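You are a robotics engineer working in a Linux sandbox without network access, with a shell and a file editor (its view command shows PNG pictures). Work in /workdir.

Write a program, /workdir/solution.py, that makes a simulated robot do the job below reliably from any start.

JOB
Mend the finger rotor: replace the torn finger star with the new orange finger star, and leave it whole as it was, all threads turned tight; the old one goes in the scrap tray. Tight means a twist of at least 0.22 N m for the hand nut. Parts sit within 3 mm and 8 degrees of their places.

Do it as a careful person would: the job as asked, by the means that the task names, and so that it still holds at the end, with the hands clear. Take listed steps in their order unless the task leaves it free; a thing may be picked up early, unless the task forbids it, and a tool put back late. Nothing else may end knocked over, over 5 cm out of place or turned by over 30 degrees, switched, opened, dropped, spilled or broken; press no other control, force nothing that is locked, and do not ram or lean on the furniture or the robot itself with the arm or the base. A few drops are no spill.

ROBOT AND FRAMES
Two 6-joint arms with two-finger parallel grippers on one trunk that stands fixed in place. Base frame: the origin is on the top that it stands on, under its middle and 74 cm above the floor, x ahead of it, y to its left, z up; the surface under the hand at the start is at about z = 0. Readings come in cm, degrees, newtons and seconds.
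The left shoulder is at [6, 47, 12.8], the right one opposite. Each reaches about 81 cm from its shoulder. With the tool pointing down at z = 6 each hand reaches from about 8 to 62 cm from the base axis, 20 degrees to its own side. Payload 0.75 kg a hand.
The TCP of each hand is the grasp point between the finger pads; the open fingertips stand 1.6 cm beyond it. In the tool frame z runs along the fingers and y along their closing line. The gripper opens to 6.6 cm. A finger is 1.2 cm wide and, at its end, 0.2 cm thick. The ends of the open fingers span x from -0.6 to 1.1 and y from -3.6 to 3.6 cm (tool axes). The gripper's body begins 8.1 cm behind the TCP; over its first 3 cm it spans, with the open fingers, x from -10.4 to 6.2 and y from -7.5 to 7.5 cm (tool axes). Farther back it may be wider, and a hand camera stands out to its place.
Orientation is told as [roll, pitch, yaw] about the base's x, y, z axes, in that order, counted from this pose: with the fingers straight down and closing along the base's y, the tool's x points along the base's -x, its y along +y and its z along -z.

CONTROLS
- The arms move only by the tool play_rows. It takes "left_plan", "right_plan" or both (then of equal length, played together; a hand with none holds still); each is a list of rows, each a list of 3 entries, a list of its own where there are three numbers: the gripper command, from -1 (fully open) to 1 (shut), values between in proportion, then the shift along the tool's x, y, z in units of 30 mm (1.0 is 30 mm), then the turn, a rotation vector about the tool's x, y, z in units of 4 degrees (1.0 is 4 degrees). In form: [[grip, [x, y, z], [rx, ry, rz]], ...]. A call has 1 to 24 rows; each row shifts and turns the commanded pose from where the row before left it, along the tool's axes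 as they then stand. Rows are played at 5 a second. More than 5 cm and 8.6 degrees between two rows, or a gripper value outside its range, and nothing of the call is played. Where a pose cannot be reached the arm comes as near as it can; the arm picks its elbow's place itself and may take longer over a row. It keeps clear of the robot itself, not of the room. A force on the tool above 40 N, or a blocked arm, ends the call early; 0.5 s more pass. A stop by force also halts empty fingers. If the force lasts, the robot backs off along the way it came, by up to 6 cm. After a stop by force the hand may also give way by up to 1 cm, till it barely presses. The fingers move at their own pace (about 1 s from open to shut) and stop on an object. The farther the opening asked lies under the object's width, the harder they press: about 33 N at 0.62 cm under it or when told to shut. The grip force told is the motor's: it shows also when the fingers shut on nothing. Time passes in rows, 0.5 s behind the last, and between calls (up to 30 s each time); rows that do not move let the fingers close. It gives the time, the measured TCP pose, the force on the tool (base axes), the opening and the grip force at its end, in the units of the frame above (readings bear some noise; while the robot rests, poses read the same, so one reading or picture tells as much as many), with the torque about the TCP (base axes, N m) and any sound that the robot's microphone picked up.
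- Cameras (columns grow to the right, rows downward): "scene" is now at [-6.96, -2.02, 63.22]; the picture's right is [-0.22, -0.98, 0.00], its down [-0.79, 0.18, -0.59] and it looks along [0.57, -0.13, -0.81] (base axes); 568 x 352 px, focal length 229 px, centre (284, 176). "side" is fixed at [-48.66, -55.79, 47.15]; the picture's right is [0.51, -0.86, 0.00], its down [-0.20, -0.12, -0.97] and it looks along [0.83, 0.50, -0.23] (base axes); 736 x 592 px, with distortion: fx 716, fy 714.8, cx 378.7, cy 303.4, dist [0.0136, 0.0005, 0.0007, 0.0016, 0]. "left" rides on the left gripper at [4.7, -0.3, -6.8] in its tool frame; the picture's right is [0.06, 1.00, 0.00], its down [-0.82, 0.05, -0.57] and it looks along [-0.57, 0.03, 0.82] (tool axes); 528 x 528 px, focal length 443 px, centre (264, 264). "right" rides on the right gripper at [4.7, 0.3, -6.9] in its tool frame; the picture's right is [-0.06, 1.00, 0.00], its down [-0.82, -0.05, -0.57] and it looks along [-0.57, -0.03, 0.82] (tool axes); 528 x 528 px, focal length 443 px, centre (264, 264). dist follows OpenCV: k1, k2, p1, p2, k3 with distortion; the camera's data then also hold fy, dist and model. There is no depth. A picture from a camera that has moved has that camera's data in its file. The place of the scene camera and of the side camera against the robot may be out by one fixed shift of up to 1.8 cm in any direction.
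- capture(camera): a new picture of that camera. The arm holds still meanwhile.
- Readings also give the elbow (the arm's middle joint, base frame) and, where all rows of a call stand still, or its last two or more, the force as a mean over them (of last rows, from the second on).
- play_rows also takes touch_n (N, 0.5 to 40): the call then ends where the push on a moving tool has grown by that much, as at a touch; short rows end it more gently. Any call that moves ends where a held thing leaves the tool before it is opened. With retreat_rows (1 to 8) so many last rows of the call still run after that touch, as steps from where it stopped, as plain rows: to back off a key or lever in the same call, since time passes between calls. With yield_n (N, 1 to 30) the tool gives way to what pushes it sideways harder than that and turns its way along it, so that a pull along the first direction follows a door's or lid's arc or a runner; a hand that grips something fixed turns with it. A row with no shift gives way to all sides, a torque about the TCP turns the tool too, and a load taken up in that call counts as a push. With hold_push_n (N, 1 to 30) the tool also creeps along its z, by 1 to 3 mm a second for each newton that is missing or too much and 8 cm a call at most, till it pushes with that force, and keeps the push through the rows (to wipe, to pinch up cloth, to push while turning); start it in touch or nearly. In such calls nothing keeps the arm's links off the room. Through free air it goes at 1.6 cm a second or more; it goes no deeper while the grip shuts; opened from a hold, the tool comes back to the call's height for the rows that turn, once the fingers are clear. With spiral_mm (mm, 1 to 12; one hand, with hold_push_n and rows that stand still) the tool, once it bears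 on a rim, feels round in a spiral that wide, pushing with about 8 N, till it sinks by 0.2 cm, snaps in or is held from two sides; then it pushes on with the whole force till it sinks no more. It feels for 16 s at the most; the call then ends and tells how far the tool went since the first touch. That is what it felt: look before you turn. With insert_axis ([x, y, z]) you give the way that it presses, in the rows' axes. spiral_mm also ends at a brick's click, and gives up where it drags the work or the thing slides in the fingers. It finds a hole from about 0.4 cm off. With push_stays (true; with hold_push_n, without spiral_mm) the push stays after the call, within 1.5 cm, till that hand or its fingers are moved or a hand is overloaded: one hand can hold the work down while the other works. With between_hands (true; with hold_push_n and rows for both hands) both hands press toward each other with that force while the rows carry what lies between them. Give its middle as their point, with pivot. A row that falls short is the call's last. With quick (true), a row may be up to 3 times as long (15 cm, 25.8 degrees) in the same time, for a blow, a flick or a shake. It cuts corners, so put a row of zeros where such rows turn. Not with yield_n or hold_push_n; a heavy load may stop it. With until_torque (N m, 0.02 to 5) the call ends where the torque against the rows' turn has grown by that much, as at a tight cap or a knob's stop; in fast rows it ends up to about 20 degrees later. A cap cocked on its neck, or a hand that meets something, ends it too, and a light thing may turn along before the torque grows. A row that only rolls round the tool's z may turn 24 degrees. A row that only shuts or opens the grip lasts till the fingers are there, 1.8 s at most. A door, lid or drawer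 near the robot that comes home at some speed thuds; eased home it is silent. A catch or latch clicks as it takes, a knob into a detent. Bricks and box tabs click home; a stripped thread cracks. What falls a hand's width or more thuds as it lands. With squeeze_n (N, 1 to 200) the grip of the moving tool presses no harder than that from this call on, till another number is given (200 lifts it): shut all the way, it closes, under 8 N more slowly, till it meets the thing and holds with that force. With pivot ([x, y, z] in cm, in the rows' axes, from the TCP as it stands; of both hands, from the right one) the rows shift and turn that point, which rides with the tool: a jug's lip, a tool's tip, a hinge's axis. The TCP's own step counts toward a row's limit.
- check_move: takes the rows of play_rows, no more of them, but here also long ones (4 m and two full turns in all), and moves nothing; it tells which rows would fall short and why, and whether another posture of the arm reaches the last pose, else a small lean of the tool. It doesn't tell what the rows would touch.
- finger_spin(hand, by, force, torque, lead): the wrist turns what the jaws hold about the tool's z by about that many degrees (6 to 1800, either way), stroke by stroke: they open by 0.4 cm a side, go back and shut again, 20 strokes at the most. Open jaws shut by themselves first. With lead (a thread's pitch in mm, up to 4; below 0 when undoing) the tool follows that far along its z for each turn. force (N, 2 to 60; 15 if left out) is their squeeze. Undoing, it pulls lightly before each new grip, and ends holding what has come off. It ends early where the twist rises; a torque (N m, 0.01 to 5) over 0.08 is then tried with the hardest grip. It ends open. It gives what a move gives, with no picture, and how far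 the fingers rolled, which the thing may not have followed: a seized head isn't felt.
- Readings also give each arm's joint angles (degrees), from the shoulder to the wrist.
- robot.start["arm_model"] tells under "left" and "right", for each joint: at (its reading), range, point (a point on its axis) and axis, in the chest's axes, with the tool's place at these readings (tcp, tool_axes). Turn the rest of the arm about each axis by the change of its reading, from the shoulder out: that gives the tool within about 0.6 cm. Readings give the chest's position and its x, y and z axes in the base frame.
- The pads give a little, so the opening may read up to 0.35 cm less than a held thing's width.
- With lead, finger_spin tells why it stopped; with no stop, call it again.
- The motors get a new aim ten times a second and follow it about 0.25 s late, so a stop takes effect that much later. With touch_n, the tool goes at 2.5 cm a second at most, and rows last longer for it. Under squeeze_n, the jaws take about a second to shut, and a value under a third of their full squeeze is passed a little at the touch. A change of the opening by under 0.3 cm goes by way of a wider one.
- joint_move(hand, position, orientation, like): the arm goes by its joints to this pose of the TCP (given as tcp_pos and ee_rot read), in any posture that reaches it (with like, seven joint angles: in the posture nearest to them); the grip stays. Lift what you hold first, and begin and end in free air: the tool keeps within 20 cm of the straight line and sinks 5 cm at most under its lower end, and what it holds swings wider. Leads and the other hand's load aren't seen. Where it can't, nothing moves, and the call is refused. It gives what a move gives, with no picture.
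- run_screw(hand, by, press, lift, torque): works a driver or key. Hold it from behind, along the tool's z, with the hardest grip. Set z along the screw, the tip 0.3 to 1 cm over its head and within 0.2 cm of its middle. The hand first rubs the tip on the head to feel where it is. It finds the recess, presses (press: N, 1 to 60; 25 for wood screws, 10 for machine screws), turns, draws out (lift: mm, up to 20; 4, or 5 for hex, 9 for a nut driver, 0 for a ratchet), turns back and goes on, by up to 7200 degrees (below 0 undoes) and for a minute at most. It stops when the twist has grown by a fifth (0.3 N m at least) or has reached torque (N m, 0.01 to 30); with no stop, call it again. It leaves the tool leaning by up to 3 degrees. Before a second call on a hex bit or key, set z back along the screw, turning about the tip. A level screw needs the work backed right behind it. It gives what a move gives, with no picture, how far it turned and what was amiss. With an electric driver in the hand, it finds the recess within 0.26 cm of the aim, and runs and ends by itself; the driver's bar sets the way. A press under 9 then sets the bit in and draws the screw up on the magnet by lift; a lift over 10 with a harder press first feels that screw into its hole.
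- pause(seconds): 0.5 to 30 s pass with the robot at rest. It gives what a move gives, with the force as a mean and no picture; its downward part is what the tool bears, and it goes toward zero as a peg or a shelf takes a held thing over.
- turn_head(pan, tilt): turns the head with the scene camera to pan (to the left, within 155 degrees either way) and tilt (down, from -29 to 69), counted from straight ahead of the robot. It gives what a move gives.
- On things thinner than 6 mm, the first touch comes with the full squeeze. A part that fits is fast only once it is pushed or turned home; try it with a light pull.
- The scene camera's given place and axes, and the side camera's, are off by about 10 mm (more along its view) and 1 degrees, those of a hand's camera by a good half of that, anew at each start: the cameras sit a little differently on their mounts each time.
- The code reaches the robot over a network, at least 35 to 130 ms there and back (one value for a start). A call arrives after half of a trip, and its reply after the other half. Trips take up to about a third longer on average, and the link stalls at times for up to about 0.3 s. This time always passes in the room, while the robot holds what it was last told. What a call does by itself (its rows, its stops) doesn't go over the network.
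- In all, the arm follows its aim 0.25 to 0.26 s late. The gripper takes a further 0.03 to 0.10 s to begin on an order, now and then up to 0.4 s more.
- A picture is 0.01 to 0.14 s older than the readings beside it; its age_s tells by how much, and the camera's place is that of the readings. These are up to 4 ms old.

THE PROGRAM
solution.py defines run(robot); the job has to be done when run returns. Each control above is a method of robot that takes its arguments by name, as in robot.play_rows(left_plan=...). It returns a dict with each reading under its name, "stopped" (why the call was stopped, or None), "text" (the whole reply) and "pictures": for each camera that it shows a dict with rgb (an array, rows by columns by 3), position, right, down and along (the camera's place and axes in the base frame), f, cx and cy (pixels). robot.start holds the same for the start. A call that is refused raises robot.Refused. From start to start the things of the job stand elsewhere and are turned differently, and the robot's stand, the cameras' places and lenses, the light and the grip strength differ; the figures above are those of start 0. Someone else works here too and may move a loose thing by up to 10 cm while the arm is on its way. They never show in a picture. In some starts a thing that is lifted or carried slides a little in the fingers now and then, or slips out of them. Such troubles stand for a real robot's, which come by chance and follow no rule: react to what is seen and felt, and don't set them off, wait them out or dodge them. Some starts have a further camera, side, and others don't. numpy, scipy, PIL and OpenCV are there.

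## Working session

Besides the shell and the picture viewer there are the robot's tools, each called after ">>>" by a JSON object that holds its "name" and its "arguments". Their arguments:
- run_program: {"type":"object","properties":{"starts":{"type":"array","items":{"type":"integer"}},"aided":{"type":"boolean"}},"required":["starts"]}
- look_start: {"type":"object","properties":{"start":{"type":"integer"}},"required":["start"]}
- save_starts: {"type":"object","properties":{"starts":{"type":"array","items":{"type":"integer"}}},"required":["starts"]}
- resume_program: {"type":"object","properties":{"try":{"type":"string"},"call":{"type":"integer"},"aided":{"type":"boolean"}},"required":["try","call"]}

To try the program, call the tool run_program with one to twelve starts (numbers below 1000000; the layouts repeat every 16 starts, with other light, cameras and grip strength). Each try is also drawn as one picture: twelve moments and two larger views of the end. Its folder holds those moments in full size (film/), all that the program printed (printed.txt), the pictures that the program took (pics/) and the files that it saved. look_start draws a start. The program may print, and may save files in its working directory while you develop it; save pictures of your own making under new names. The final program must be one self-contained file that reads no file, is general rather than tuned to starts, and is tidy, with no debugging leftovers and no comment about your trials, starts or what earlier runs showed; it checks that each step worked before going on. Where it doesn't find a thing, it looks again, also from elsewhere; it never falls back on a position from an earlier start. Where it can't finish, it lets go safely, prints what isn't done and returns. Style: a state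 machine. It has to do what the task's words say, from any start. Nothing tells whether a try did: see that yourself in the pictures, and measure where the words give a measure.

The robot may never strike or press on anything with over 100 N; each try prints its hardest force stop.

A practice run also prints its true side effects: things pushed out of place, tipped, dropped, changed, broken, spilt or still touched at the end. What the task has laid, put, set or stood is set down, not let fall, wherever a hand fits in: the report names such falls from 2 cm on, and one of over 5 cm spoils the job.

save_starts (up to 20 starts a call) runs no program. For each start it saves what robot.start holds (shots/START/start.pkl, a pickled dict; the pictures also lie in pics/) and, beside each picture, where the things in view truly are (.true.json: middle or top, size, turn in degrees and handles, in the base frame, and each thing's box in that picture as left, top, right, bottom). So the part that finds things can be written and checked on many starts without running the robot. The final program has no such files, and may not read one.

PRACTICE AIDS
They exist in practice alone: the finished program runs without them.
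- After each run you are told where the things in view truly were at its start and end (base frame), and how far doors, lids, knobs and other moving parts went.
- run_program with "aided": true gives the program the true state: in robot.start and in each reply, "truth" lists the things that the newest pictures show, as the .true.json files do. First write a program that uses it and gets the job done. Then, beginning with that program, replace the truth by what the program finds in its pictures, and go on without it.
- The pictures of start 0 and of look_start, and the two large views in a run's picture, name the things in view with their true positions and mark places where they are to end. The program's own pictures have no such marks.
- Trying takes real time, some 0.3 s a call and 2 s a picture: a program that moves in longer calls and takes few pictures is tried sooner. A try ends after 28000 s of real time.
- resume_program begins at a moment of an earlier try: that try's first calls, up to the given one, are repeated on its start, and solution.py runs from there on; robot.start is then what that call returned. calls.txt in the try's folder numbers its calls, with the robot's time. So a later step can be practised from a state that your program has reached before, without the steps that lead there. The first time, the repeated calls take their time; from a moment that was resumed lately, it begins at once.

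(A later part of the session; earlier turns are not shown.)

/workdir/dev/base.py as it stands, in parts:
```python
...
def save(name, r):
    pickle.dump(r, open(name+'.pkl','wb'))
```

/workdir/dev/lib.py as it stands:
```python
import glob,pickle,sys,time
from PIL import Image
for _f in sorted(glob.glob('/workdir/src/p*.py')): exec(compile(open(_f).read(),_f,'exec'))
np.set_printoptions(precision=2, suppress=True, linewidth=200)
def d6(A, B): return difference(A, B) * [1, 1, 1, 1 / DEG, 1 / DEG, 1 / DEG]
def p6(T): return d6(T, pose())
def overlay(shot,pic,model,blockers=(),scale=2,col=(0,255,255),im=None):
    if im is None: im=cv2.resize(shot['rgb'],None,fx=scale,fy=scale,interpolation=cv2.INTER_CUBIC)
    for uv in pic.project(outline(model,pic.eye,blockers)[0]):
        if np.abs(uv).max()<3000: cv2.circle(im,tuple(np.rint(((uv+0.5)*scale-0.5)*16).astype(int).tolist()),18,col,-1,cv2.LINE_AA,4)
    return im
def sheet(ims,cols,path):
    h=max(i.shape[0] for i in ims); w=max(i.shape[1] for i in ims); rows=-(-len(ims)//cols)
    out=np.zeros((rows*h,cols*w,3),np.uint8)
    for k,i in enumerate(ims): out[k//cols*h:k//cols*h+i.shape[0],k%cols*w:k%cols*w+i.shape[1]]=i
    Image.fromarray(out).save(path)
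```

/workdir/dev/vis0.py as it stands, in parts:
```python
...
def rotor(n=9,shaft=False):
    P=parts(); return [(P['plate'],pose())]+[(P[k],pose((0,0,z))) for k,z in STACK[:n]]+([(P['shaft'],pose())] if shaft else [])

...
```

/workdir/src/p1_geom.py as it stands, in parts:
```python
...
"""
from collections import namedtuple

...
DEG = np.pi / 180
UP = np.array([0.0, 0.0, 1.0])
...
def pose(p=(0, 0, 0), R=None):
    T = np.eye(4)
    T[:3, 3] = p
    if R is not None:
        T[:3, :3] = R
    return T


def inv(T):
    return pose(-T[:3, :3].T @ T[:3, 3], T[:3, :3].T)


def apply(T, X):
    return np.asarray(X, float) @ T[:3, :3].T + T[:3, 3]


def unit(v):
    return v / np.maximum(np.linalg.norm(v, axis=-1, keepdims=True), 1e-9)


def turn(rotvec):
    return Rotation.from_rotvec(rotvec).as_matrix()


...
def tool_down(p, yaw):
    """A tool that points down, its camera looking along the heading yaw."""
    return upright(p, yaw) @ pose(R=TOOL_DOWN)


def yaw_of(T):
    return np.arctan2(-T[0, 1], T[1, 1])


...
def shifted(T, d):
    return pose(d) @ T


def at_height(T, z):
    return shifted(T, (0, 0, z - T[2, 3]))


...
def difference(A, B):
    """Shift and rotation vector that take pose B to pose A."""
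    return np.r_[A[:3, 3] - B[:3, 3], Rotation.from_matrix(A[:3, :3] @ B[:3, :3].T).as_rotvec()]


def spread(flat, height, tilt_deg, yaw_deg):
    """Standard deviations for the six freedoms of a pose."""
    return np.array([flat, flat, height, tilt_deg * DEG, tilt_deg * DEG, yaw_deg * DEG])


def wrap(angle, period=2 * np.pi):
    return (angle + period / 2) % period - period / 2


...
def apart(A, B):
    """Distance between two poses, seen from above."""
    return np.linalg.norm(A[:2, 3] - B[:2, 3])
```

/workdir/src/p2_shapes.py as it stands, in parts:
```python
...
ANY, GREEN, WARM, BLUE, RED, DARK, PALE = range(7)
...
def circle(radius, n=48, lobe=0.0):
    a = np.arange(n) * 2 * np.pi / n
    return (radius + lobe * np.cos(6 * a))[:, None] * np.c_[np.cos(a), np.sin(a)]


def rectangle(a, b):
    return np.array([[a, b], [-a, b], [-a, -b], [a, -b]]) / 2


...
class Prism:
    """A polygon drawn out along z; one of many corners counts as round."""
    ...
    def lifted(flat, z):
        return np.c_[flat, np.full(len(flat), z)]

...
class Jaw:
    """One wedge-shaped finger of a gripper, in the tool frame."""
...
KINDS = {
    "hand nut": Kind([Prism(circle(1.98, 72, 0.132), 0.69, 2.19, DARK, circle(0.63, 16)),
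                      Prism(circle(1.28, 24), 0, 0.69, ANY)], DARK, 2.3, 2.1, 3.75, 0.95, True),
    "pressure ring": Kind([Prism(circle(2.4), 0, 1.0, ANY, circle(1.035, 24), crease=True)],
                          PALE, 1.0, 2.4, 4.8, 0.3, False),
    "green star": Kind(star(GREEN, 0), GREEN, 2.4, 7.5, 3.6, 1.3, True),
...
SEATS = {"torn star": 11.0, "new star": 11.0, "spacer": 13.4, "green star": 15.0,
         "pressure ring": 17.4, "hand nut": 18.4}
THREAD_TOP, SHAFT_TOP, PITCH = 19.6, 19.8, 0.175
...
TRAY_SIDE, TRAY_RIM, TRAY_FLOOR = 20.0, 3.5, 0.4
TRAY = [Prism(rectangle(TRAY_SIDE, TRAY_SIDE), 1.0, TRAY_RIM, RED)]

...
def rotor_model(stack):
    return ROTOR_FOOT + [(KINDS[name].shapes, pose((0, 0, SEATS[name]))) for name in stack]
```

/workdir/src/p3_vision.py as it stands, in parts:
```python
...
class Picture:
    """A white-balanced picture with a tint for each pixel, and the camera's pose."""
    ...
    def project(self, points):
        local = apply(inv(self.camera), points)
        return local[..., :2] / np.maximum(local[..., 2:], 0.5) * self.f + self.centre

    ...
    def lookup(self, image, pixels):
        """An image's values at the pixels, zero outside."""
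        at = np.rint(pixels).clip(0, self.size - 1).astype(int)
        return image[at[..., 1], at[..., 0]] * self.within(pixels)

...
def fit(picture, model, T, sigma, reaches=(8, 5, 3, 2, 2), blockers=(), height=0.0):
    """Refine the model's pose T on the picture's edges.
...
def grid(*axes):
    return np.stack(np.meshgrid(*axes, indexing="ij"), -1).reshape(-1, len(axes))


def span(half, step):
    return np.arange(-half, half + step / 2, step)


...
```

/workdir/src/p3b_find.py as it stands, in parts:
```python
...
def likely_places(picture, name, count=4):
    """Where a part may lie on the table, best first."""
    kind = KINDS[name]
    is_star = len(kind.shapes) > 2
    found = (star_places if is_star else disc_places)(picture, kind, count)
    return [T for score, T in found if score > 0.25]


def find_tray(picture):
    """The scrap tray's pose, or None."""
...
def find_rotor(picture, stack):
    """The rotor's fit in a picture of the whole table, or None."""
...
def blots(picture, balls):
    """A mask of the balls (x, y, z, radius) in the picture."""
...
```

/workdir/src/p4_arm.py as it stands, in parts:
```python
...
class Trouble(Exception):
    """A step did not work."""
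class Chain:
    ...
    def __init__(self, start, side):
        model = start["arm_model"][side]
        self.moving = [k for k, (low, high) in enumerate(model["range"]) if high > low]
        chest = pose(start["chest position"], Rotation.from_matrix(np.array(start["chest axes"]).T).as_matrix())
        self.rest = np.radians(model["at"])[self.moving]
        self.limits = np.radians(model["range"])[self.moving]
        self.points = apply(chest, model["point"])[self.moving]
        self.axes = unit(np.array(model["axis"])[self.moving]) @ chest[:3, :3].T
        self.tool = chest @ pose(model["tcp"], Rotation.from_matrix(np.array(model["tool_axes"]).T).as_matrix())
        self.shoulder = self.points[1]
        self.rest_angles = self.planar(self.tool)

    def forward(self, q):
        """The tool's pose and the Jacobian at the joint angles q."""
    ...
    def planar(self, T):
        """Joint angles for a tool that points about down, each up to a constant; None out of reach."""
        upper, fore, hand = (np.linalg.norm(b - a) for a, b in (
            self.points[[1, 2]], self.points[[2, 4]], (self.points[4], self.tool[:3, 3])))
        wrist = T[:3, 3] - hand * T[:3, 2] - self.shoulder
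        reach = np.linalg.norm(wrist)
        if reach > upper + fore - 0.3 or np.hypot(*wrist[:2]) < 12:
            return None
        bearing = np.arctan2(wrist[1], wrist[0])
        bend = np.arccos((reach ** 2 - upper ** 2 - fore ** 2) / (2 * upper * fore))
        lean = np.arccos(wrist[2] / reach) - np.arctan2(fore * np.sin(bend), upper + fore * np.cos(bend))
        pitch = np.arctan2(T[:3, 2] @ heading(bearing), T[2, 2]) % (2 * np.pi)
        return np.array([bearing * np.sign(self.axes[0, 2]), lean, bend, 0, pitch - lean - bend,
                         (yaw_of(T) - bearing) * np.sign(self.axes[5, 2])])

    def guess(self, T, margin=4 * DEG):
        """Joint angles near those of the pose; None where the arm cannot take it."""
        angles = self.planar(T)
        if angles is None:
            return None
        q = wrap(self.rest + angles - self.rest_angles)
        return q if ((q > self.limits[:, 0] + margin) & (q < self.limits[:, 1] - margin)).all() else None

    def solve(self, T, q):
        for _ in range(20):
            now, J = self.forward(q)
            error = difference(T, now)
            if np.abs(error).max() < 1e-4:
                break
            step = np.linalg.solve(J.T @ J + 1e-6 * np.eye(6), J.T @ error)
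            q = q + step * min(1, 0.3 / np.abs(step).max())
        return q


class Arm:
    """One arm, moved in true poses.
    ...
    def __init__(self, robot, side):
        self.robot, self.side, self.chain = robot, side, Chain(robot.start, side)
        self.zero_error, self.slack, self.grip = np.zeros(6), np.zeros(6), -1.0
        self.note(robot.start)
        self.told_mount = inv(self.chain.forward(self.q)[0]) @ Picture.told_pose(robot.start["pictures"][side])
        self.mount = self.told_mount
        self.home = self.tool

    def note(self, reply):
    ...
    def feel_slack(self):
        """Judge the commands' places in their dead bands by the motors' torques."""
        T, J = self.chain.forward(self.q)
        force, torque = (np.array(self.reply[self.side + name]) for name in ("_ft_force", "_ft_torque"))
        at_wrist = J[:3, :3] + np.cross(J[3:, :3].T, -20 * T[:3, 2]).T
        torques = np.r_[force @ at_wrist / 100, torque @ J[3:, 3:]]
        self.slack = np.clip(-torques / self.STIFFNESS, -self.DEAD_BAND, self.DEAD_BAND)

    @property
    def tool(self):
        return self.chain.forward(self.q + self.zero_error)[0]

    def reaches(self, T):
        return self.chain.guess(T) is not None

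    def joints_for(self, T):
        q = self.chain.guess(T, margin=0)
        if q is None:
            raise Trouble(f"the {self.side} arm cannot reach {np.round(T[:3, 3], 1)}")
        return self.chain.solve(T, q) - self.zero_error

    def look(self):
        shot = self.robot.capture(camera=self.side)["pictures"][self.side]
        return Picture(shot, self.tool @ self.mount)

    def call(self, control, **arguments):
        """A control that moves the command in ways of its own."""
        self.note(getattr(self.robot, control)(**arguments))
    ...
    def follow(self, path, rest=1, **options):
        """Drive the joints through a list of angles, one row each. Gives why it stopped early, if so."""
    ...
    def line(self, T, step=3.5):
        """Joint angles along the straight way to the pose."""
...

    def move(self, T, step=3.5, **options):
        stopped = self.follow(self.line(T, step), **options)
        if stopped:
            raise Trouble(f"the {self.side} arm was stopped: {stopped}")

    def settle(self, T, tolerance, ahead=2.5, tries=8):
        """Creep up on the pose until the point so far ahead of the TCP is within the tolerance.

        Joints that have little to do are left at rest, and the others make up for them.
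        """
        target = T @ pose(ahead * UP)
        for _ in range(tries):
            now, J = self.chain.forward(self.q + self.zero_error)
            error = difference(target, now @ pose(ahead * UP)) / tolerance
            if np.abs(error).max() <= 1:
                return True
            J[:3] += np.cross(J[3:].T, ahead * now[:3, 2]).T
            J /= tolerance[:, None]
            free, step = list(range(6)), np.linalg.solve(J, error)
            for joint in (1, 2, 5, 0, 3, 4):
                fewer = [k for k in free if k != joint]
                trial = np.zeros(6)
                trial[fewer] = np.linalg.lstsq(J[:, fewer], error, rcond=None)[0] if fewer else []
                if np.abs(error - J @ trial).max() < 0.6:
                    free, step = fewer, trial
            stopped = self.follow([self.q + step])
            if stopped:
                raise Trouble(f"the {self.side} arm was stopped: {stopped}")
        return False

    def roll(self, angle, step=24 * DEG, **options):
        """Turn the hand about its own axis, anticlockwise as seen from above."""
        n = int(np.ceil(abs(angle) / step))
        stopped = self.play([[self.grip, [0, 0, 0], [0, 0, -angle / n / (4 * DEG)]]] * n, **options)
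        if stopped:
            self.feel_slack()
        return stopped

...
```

View /workdir/v/a.png

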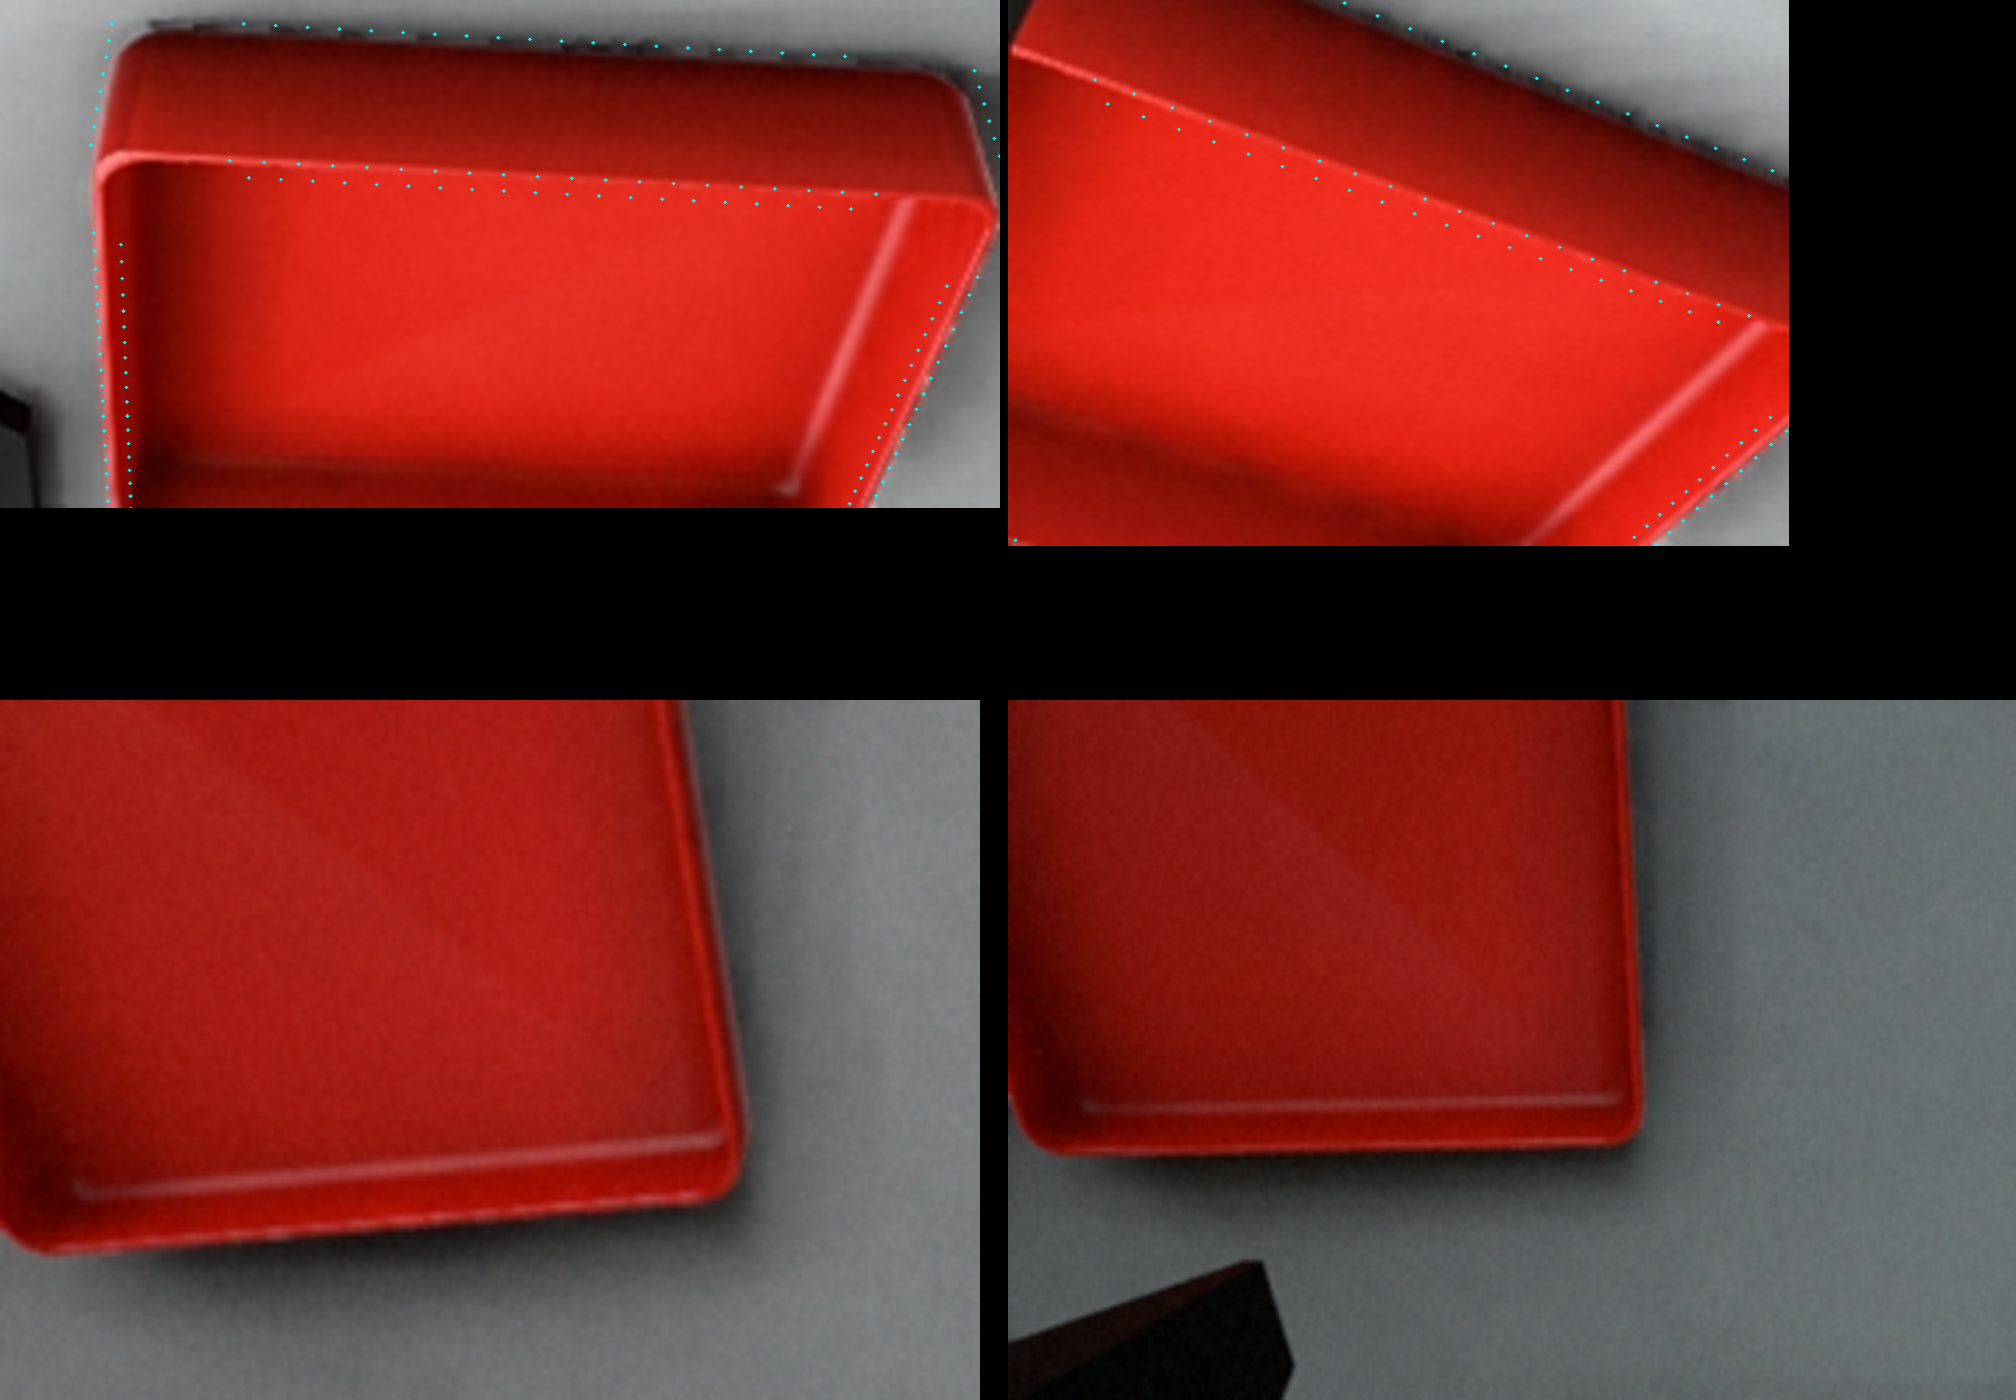

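```bash
cd /workdir && python3 - <<'E'
s=open('src/p2_shapes.py').read()
s=s.replace("rectangle(TRAY_SIDE, TRAY_SIDE), 1.0, TRAY_RIM","rectangle(TRAY_SIDE, TRAY_SIDE), 0.3, TRAY_RIM")
open('src/p2_shapes.py','w').write(s)
s=open('src/p4_arm.py').read()
s=s.replace('''        self.rest_angles = self.planar(self.tool)
''','''        self.upper, self.fore, self.hand = (np.linalg.norm(b - a) for a, b in (
            self.points[[1, 2]], self.points[[2, 4]], (self.points[4], self.tool[:3, 3])))
        self.rest_angles = self.planar(self.tool)
''')
s=s.replace('''        upper, fore, hand = (np.linalg.norm(b - a) for a, b in (
            self.points[[1, 2]], self.points[[2, 4]], (self.points[4], self.tool[:3, 3])))
        wrist = T[:3, 3] - hand * T[:3, 2] - self.shoulder
''','''        upper, fore = self.upper, self.fore
        wrist = T[:3, 3] - self.hand * T[:3, 2] - self.shoulder
''')
s=s.replace('''    def solve(self, T, q):''','''    def bearing(self, p):
        return np.arctan2(*(p - self.shoulder)[1::-1])

    def ceiling(self, p):
        """The greatest height at which the tool can point down over the point."""
        room = (self.upper + self.fore - 0.9) ** 2 - np.square((p - self.shoulder)[:2]).sum()
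        return self.shoulder[2] + np.sqrt(room) - self.hand if room > 0 else -np.inf

    def bones(self, q):
        """The shoulder, the elbow, the wrist and the TCP."""
        T = self.forward(q)[0]
        wrist = T[:3, 3] - self.hand * T[:3, 2]
        turned = turn(self.axes[0] * (q - self.rest)[0]) @ turn(self.axes[1] * (q - self.rest)[1])
        return np.array([self.shoulder, self.shoulder + turned @ (self.points[2] - self.shoulder), wrist, T[:3, 3]])

    def solve(self, T, q):''')
s=s.replace('''        self.home = self.tool
''','''        self.load, self.in_hand = None, None
''')
s=s.replace('''    def reaches(self, T):
        return self.chain.guess(T) is not None
''','''    @property
    def jaws(self):
        return [(jaws(self.opening), self.tool)]

    @property
    def blockers(self):
        """What the hand and its load hide from the camera."""
        return self.jaws + ([(KINDS[self.load].shapes, self.tool @ self.in_hand)] if self.load else [])

    def reaches(self, T):
        return T[2, 3] <= self.chain.ceiling(T[:3, 3]) and self.chain.guess(T) is not None
''')
s=s.replace('''    def roll(self''','''    def ease_down(self, T, pushes=3):
        """Go down to the pose in short steps. Gives how far above it the hand is held up."""
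        for _ in range(pushes):
            if self.tool[2, 3] - T[2, 3] < 0.1:
                break
            self.move(at_height(T, max(T[2, 3], self.tool[2, 3] - 0.6)), step=0.3)
        return self.tool[2, 3] - T[2, 3]

    def roll(self''')
open('src/p4_arm.py','w').write(s)
E
cat > src/p5_bench.py <<'E'


# -------------------------------------------------------------------- bench

STAR_REACH = 7.9
MENDED = ["new star", "spacer", "green star", "pressure ring", "hand nut"]
TORN = ["torn star"] + MENDED[1:]


class Bench:
    """What is known of the things on the table, and the room that they leave the hands."""
    CELLS = grid(np.arange(-8, 62, 1.5), np.arange(-58, 58, 1.5), [0.0])

    def __init__(self, arms):
        self.arms, self.stack, self.loose = arms, list(TORN), {}
        self.rotor = self.tray = None
        self.cluttered = np.zeros(len(self.CELLS), bool)

    def on_rotor(self, names=None):
        return rotor_model(self.stack if names is None else names)

    def posts(self, but=None):
        """The known things as upright cylinders: x, y, radius, top."""
        rows = [(0, 0, 5.5, 10), (0, 0, 3.5, 60)] + [(*arm.chain.shoulder[:2], 13, 18) for arm in self.arms]
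        star_seat = max([7.0] + [SEATS[name] for name in self.stack if KINDS[name].radius > 7])
        top = max([11.0] + [SEATS[name] + KINDS[name].height for name in self.stack])
        rows += [(*self.rotor[:2, 3], *size) for size in (
            (8.5, 1.8), (STAR_REACH, star_seat + 1.2), (2.4, top), (1.0, SHAFT_TOP))]
        for name, T in self.loose.items():
            if name != but and T is not None:
                kind = KINDS[name]
                rows += [(*T[:2, 3], min(kind.radius, 2.4), 3.0), (*T[:2, 3], kind.radius + 0.3, 2.2)]
        if self.tray is not None:
            rim = Prism.rim(rectangle(TRAY_SIDE - 0.4, TRAY_SIDE - 0.4))[0][::2]
            rim = np.vstack([rim, rectangle(TRAY_SIDE - 1, TRAY_SIDE - 1)])
            rows += [(x, y, 0.3, TRAY_RIM) for x, y, _ in apply(self.tray, Prism.lifted(rim, 0))]
        return np.array(rows, float)

    def obstacles(self, but=None):
        """The known things, and whatever else was seen on the table, which is taken to be tall."""
        return np.vstack([self.posts(but), self.CELLS[self.cluttered][:, [0, 1, 2, 2]] + (0, 0, 0.7, 27)])

    def map_clutter(self, picture):
        """Note where the picture shows something other than bare table and known things."""
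        balls = [(x, y, z, radius + 1.5) for x, y, radius, top in self.posts()
                 for z in np.arange(0, min(top, 50) + 1, 2.0)]
        if self.tray is not None:
            balls.append((*self.tray[:3, 3], TRAY_SIDE / 2))
        for arm in self.arms:
            bones = arm.chain.bones(arm.q)
            balls += [(*p, 11) for a, b in zip(bones, bones[1:]) for p in np.linspace(a, b, 10)]
        grey = cv2.GaussianBlur(picture.rgb.mean(2), (0, 0), 1)
        busy = (np.hypot(*np.gradient(grey)) > 0.025) | (picture.tint != PALE)
        pixels = picture.project(self.CELLS)
        seen = picture.lookup(1 - blots(picture, np.array(balls)), pixels) > 0
        self.cluttered[seen] = picture.lookup(cv2.dilate(busy.astype(np.uint8), np.ones((3, 3))), pixels)[seen] > 0

    @staticmethod
    def encounters(arm, T, opening, load, obstacles):
        """For each slab of a hand that points down and each obstacle: the gap between them as seen
        from above, and the height of the TCP at which the slab passes over the obstacle."""
        yaw, half = yaw_of(T), opening / 2
        # heading, back, front, half width, rounding, height of the underside above the TCP
        slabs = [(yaw, -1.4, 1.4, half + 1.5, 0, -Jaw.TIP), (yaw, -2.1, 2.6, half + 3, 0, 1.4),
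                 (yaw, -7.5, 3.7, half + 4.5, 0, 4.7), (yaw, -9, 10.4, 7.5, 0, 8.1),
                 (arm.chain.bearing(T[:3, 3]), -25, 0, 0, 4.5, 15.5)]
        if load:
            slabs.append((yaw, 0, 0, 0, KINDS[load].radius + 0.2, -Jaw.TIP - KINDS[load].pinch))
        angle, back, front, width, rounding, rise = np.array(slabs).T[:, :, None]
        at = ((obstacles[:, :2] - T[:2, 3]) @ (1, 1j)) * np.exp(-1j * angle)
        gap = np.hypot(at.real - at.real.clip(back, front), (np.abs(at.imag) - width).clip(min=0))
        return gap - rounding - obstacles[:, 2], obstacles[:, 3] - rise

    def elbow_room(self, arm, T, opening, but=None):
        """How near the hand in this pose comes to anything that it does not pass over."""
        gap, over = self.encounters(arm, T, opening, None, self.obstacles(but))
        return gap[over + 0.8 > T[2, 3]].min()

    def best_pose(self, arm, poses, opening, but=None, rise=5.5):
        """Of the hand's poses the roomiest that needs the least turning, with its room; or None."""
        rated = []
        for T in poses:
            if arm.reaches(T) and arm.reaches(shifted(T, rise * UP)):
                room = self.elbow_room(arm, T, opening, but)
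                roll = arm.chain.guess(T)[5]
                rated.append((min(room, 4) - 0.2 * abs(roll - arm.q[5]) - 0.2 * abs(roll), room, T))
        return max(rated, key=lambda row: row[0])[1:] if rated else (-np.inf, None)

    def route(self, arm, goal, but=None):
        """Poses that take the hand across to over the goal, as low as things allow."""
        start, obstacles = arm.tool, self.obstacles(but)
        a, b = start[:3, 3], goal[:3, 3]
        rolled = (arm.chain.guess(goal, margin=0)[5] - arm.q[5]) * np.sign(arm.chain.axes[5, 2])
        about = rolled + arm.chain.bearing(b) - arm.chain.bearing(a)
        swing = about + wrap(yaw_of(goal) - yaw_of(start) - about)
        lowest = 4 + Jaw.TIP + (KINDS[arm.load].pinch if arm.load else 0)
        aside = np.cross(UP, unit((b - a) * (1, 1, 0)))
        for margin, bow, turning in itertools.product((1.8, 0.4), (0, 8, -8, 16, -16), ((0, 1), (0.5, 1), (0, 0.5))):
            length = apart(start, goal) + 2 * abs(bow)
            u = np.linspace(0, 1, 2 + int(max(length / 1.5, abs(swing) / np.ptp(turning) / (7 * DEG))))
            points = a + np.outer(u, b - a) + np.outer(bow * np.sin(np.pi * u), aside)
            poses = [tool_down(p, yaw_of(start) + swing * k) for p, k in zip(points, np.interp(u, turning, (0, 1)))]
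            floor = np.array([max(over[gap < margin], default=0) + min(margin, 1.5) for gap, over in (
                self.encounters(arm, T, arm.opening, arm.load, obstacles) for T in poses)])
            ceiling = np.array([arm.chain.ceiling(p) for p in points])
            ramp = (floor - 1.5 * (np.abs(u - u[:, None]) * max(length, 6) - 1.5).clip(min=0)).max(1)
            heights = np.minimum(np.maximum(np.maximum(ramp, points[:, 2]), lowest), ceiling)
            poses = [at_height(T, z) for T, z in zip(poses, heights)]
            if (floor <= ceiling).all() and all(arm.chain.guess(T, margin=0) is not None for T in poses):
                return poses
        raise Trouble(f"the {arm.side} hand has no free way to {np.round(b, 1)}")

    def travel(self, arm, goal, but=None):
        arm.joints_for(goal)
        poses = self.route(arm, goal, but)
        if poses[0][2, 3] > arm.tool[2, 3] + 0.3:
            arm.move(poses[0], step=2)
        arm.glide(poses[1:])
        if poses[-1][2, 3] > goal[2, 3] + 0.05:
            arm.move(goal, step=2.5)

    def free_spot(self, name, arms, near):
        """A bare place for the part, at which each of the arms can grip it."""
        kind, obstacles = KINDS[name], self.obstacles(name)
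        spots = grid(np.arange(2, 56.0), np.arange(-44, 45.0), [0.0])
        spots = spots[[all(arm.chain.ceiling(p) > 9 for arm in arms) for p in spots]]
        room = (np.linalg.norm(spots[:, None, :2] - obstacles[:, :2], axis=2) - obstacles[:, 2]).min(1) - kind.radius
        wanted = 2.5 if kind.radius > 7 else 7.5
        cost = np.linalg.norm(spots - near, axis=1) + 12 * (wanted - room).clip(min=0)
        if self.tray is not None:
            room[np.abs(apply(inv(self.tray), spots)).max(1) < TRAY_SIDE / 2] = -1
        for p in spots[room > 0.8][np.argsort(cost[room > 0.8])][:150]:
            grips = [tool_down(p + (kind.pinch + Jaw.TIP) * UP, yaw) for yaw in np.arange(12) * 30 * DEG]
            if all(sum(arm.reaches(T) and self.elbow_room(arm, T, open_for(name), name) > 2 for T in grips) > 2
                   for arm in arms):
                return p
        raise Trouble(f"there is no free place for the {name}")


def open_for(name):
    return min(KINDS[name].width + 2.0, Arm.FULL_OPENING)


def grips_on(name, T):
    """The tool poses in which the jaws can take a part that lies so."""
    kind = KINDS[name]
    return [T @ tool_down((kind.pinch + Jaw.TIP) * UP, yaw * DEG) for yaw in range(0, 360, 60 if kind.hexed else 20)]
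E
python3 - <<'E'
s=open('/workdir/src/p4_arm.py').read()
s=s.replace('''    def move(self, T, step=3.5, **options):
        stopped = self.follow(self.line(T, step), **options)
        if stopped:
            raise Trouble(f"the {self.side} arm was stopped: {stopped}")
''','''    def drive(self, path, **options):
        stopped = self.follow(path, **options)
        if stopped:
            raise Trouble(f"the {self.side} arm was {stopped}")

    def move(self, T, step=3.5, **options):
        self.drive(self.line(T, step), **options)

    def glide(self, poses):
        """Go through closely spaced poses, leaving out those that a row can span."""
        kept = [self.tool]
        for T, following in zip(poses, poses[1:]):
            step = difference(following, kept[-1])
            if np.linalg.norm(step[:3]) > 3.5 or np.linalg.norm(step[3:]) > 7.5 * DEG:
                kept.append(T)
        self.drive([self.joints_for(T) for T in kept[1:] + poses[-1:]])
''')
s=s.replace('''            stopped = self.follow([self.q + step])
            if stopped:
                raise Trouble(f"the {self.side} arm was stopped: {stopped}")
''','''            self.drive([self.q + step])
''')
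open('/workdir/src/p4_arm.py','w').write(s)
s=open('/workdir/src/p1_geom.py').read()
s=s.replace("from collections import namedtuple","import itertools\nfrom collections import namedtuple")
open('/workdir/src/p1_geom.py','w').write(s)
E
cat > dev/t11.py <<'E'
exec(open('/workdir/dev/lib.py').read())
class R: pass
ims=[]
for s in range(16):
    r=R(); r.start=d=pickle.load(open(f'shots/{s}/start.pkl','rb')); pic=Picture(d['pictures']['scene'])
    L,Rr=Arm(r,'left'),Arm(r,'right'); b=Bench([L,Rr])
    f=find_rotor(pic,TORN); rot=pose((23.5,0 if s==3 else 5,0))
    f2=fit(pic,rotor_model(TORN),shifted(rot,f.pose[:3,3]-rot[:3,3]),spread(1.5,1.5,1,1),(3,2,2),height=8)
    pic.camera=rot@inv(f2.pose)@pic.camera; b.rotor=rot; b.tray=find_tray(pic); b.loose['new star']=likely_places(pic,'new star')[0]
    t=time.time(); b.map_clutter(pic); t1=time.time()-t
    im=d['pictures']['scene']['rgb'].copy()
    for uv in pic.project(b.CELLS[b.cluttered]): cv2.circle(im,tuple(int(c) for c in uv),1,(255,0,255),-1)
    t=time.time(); out=[]
    for n in TORN[::-1]:
        b.stack.pop()
        try: p=b.free_spot(n,[L,Rr] if n=='torn star' else [L],rot[:3,3]+[0,12,0])
        except Trouble as e: print(e); continue
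        b.loose[n]=pose(p); out.append(p[:2].tolist())
        for uv in pic.project(p+Prism.lifted(circle(KINDS[n].radius),0)): cv2.circle(im,tuple(int(c) for c in uv),0,(0,255,255),-1)
    t2=time.time()-t
    rooms=[]
    for n,arm in (('torn star',L),('torn star',Rr),('new star',Rr),('new star',L)):
        room,T=b.best_pose(arm,grips_on(n,b.loose[n]),open_for(n),n); rooms.append((round(room,1),None if T is None else round(yaw_of(T)/DEG)))
    print(s,b.tray[:2,3],out,rooms,'%.1f %.1f'%(t1,t2)); ims.append(im)
sheet(ims,4,'v/a.png')
E
python3 dev/t11.py
```

```text
there is no free place for the hand nut
there is no free place for the pressure ring
there is no free place for the green star
there is no free place for the spacer
there is no free place for the torn starTraceback (most recent call last):
  File "/workdir/dev/t11.py", line 23, in <module>
    room,T=b.best_pose(arm,grips_on(n,b.loose[n]),open_for(n),n); rooms.append((round(room,1),None if T is None else round(yaw_of(T)/DEG)))
                                      ~~~~~~~^^^
KeyError: 'torn star'
```

View /workdir/v/a.png

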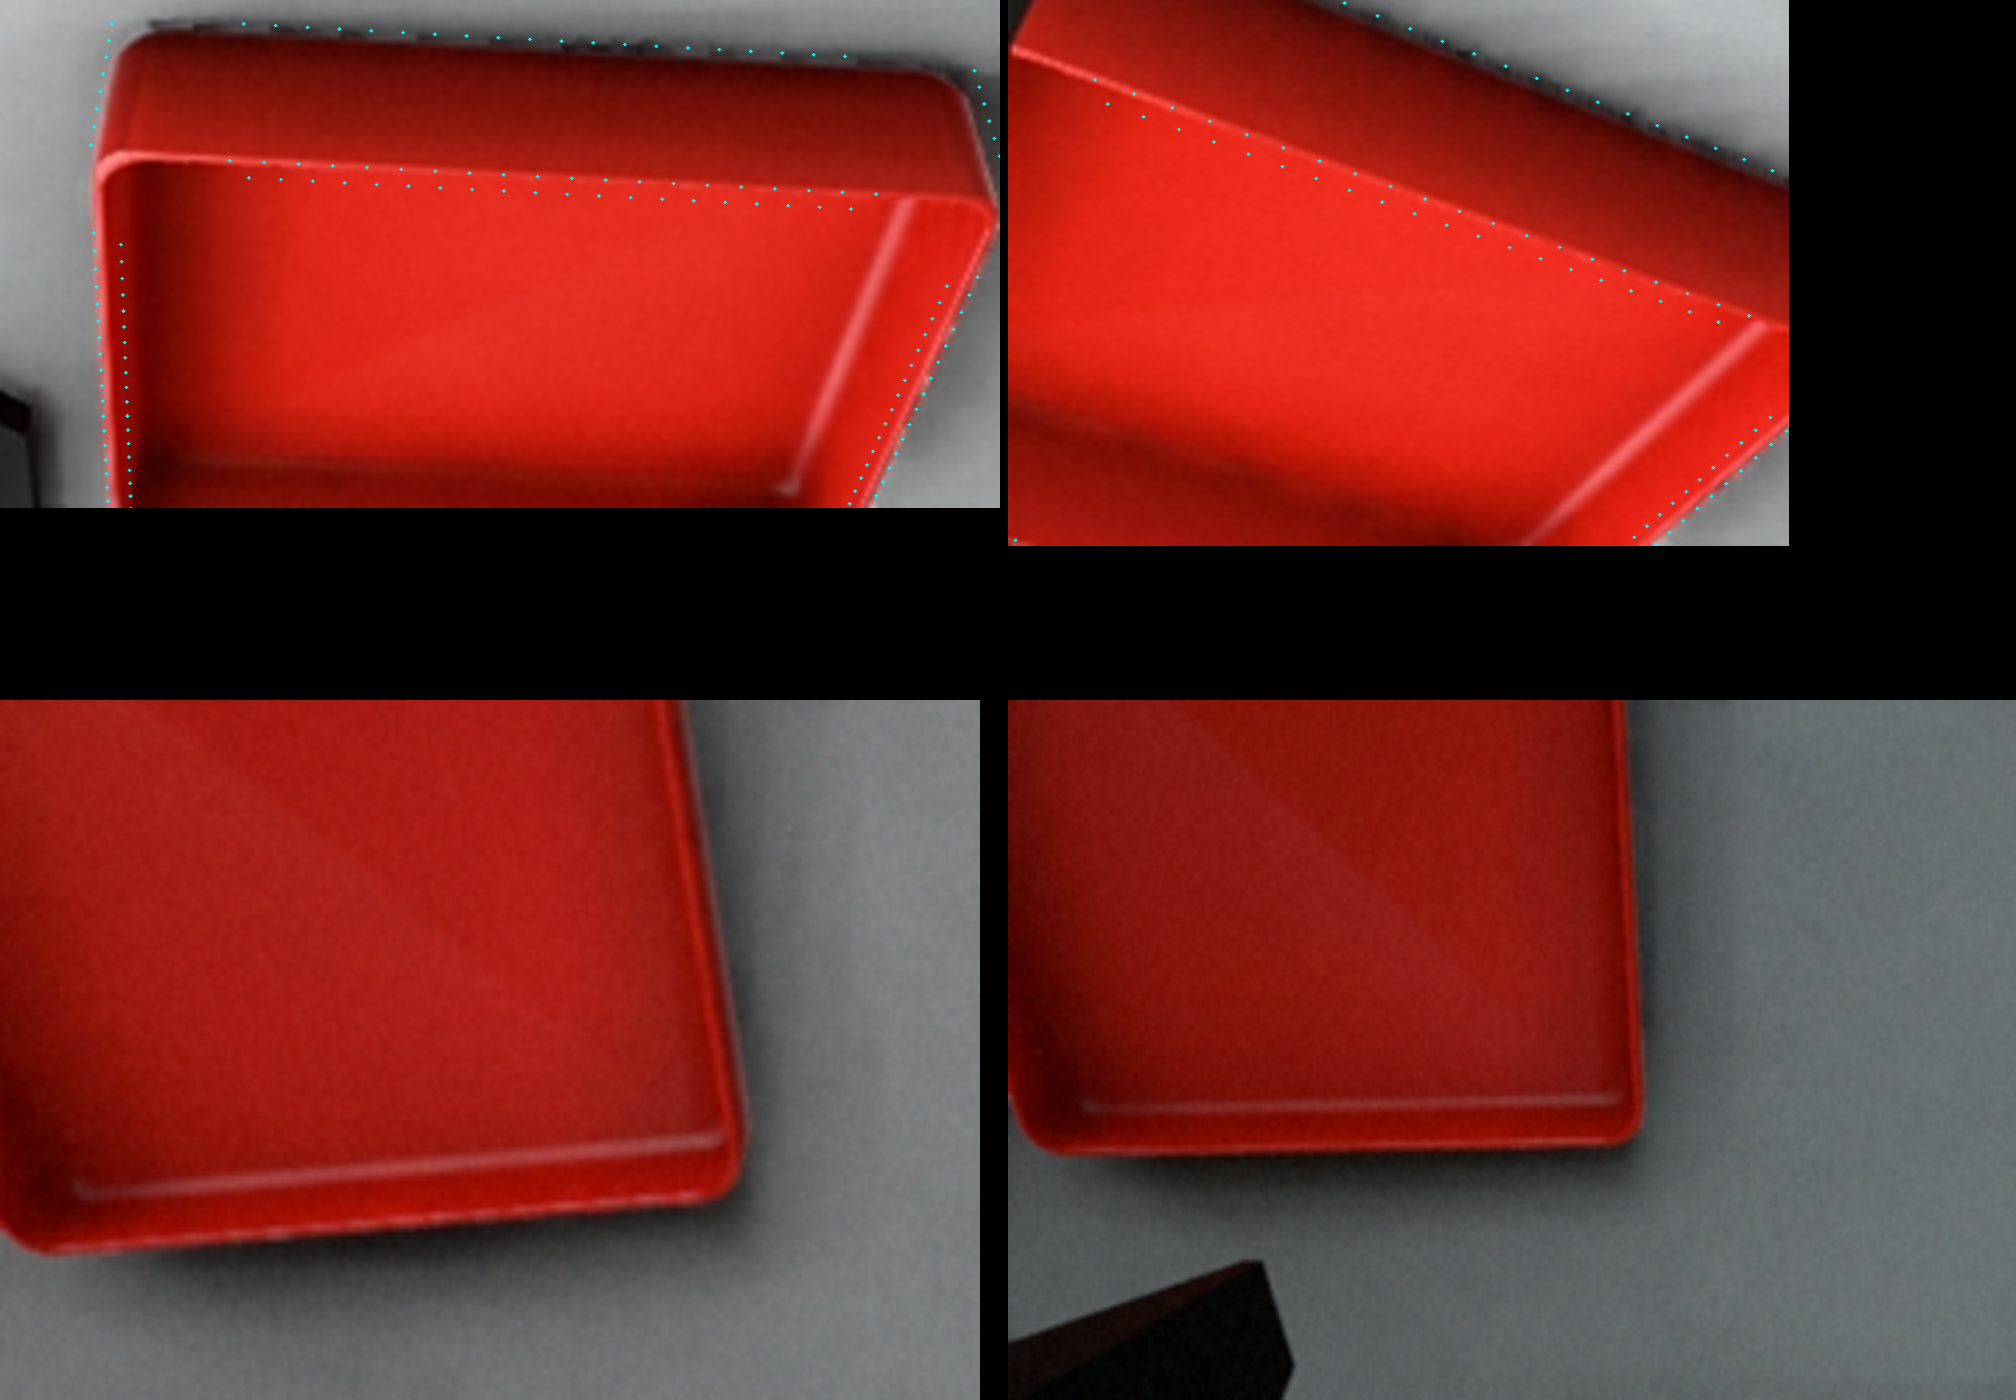

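```bash
cd /workdir && cat > /tmp/t.py <<'E'
src=open('/workdir/dev/t11.py').read()
exec(src[:src.index("    t=time.time(); out=[]")]+"    break\n")
Image.fromarray(im).save('v/a.png')
print(b.cluttered.sum(), L.chain.ceiling(np.array([25,25,0.])), L.chain.hand, L.chain.shoulder, L.chain.bones(L.q), Rr.chain.bones(Rr.q))
T=tool_down((25,25,2.5),0); print(L.reaches(T), b.elbow_room(L,T,6))
E
python3 /tmp/t.py
```

```text
119 44.96875201934599 19.97038307093782 [ 6.02 46.98 12.8 ] [[ 6.02 46.98 12.8 ]
 [ 2.73 46.99 43.21]
 [30.15 46.94 55.35]
 [30.05 46.98 35.38]] [[  5.98 -47.02  12.8 ]
 [ 12.59 -39.32  41.66]
 [ 29.81 -19.22  55.76]
 [ 29.71 -19.39  35.78]]
True -13.460359709817556
```

View /workdir/v/a.png

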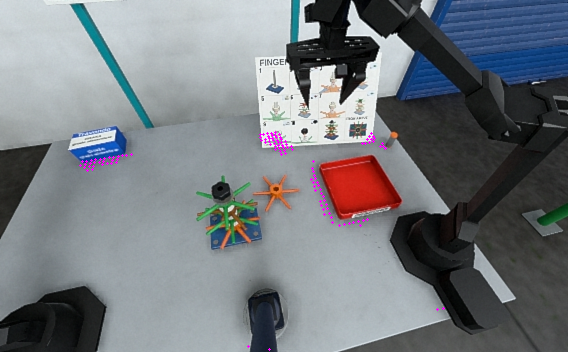

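```bash
cd /workdir && python3 - <<'E'
s=open('src/p5_bench.py').read()
s=s.replace('''        rows = [(0, 0, 5.5, 10), (0, 0, 3.5, 60)] + [(*arm.chain.shoulder[:2], 13, 18) for arm in self.arms]
''','''        rows = [(0, 0, 5.5, 10), (0, 0, 3.5, 60)]
        rows += [(*arm.chain.shoulder[:2], *size) for arm in self.arms for size in ((13, 3), (9, 15))]
''')
s=s.replace("radius + 1.5) for x","radius + 2) for x").replace("balls.append((*self.tray[:3, 3], TRAY_SIDE / 2))","balls.append((*self.tray[:3, 3], 0.7 * TRAY_SIDE))").replace("(*p, 11) for a","(*p, 9) for a").replace("> 0.025)","> 0.035)")
open('src/p5_bench.py','w').write(s)
E
python3 dev/t11.py
```

```text
0 [ 29.9  -35.33] [[24.0, 24.0], [12.0, 20.0], [36.0, 19.0], [29.0, 35.0], [12.0, -10.0]] [(np.float64(2.6), -120), (np.float64(2.6), 60), (np.float64(3.7), 112), (-inf, None)] 0.0 0.2
there is no free place for the torn starTraceback (most recent call last):
  File "/workdir/dev/t11.py", line 23, in <module>
    room,T=b.best_pose(arm,grips_on(n,b.loose[n]),open_for(n),n); rooms.append((round(room,1),None if T is None else round(yaw_of(T)/DEG)))
                                      ~~~~~~~^^^
KeyError: 'torn star'
```

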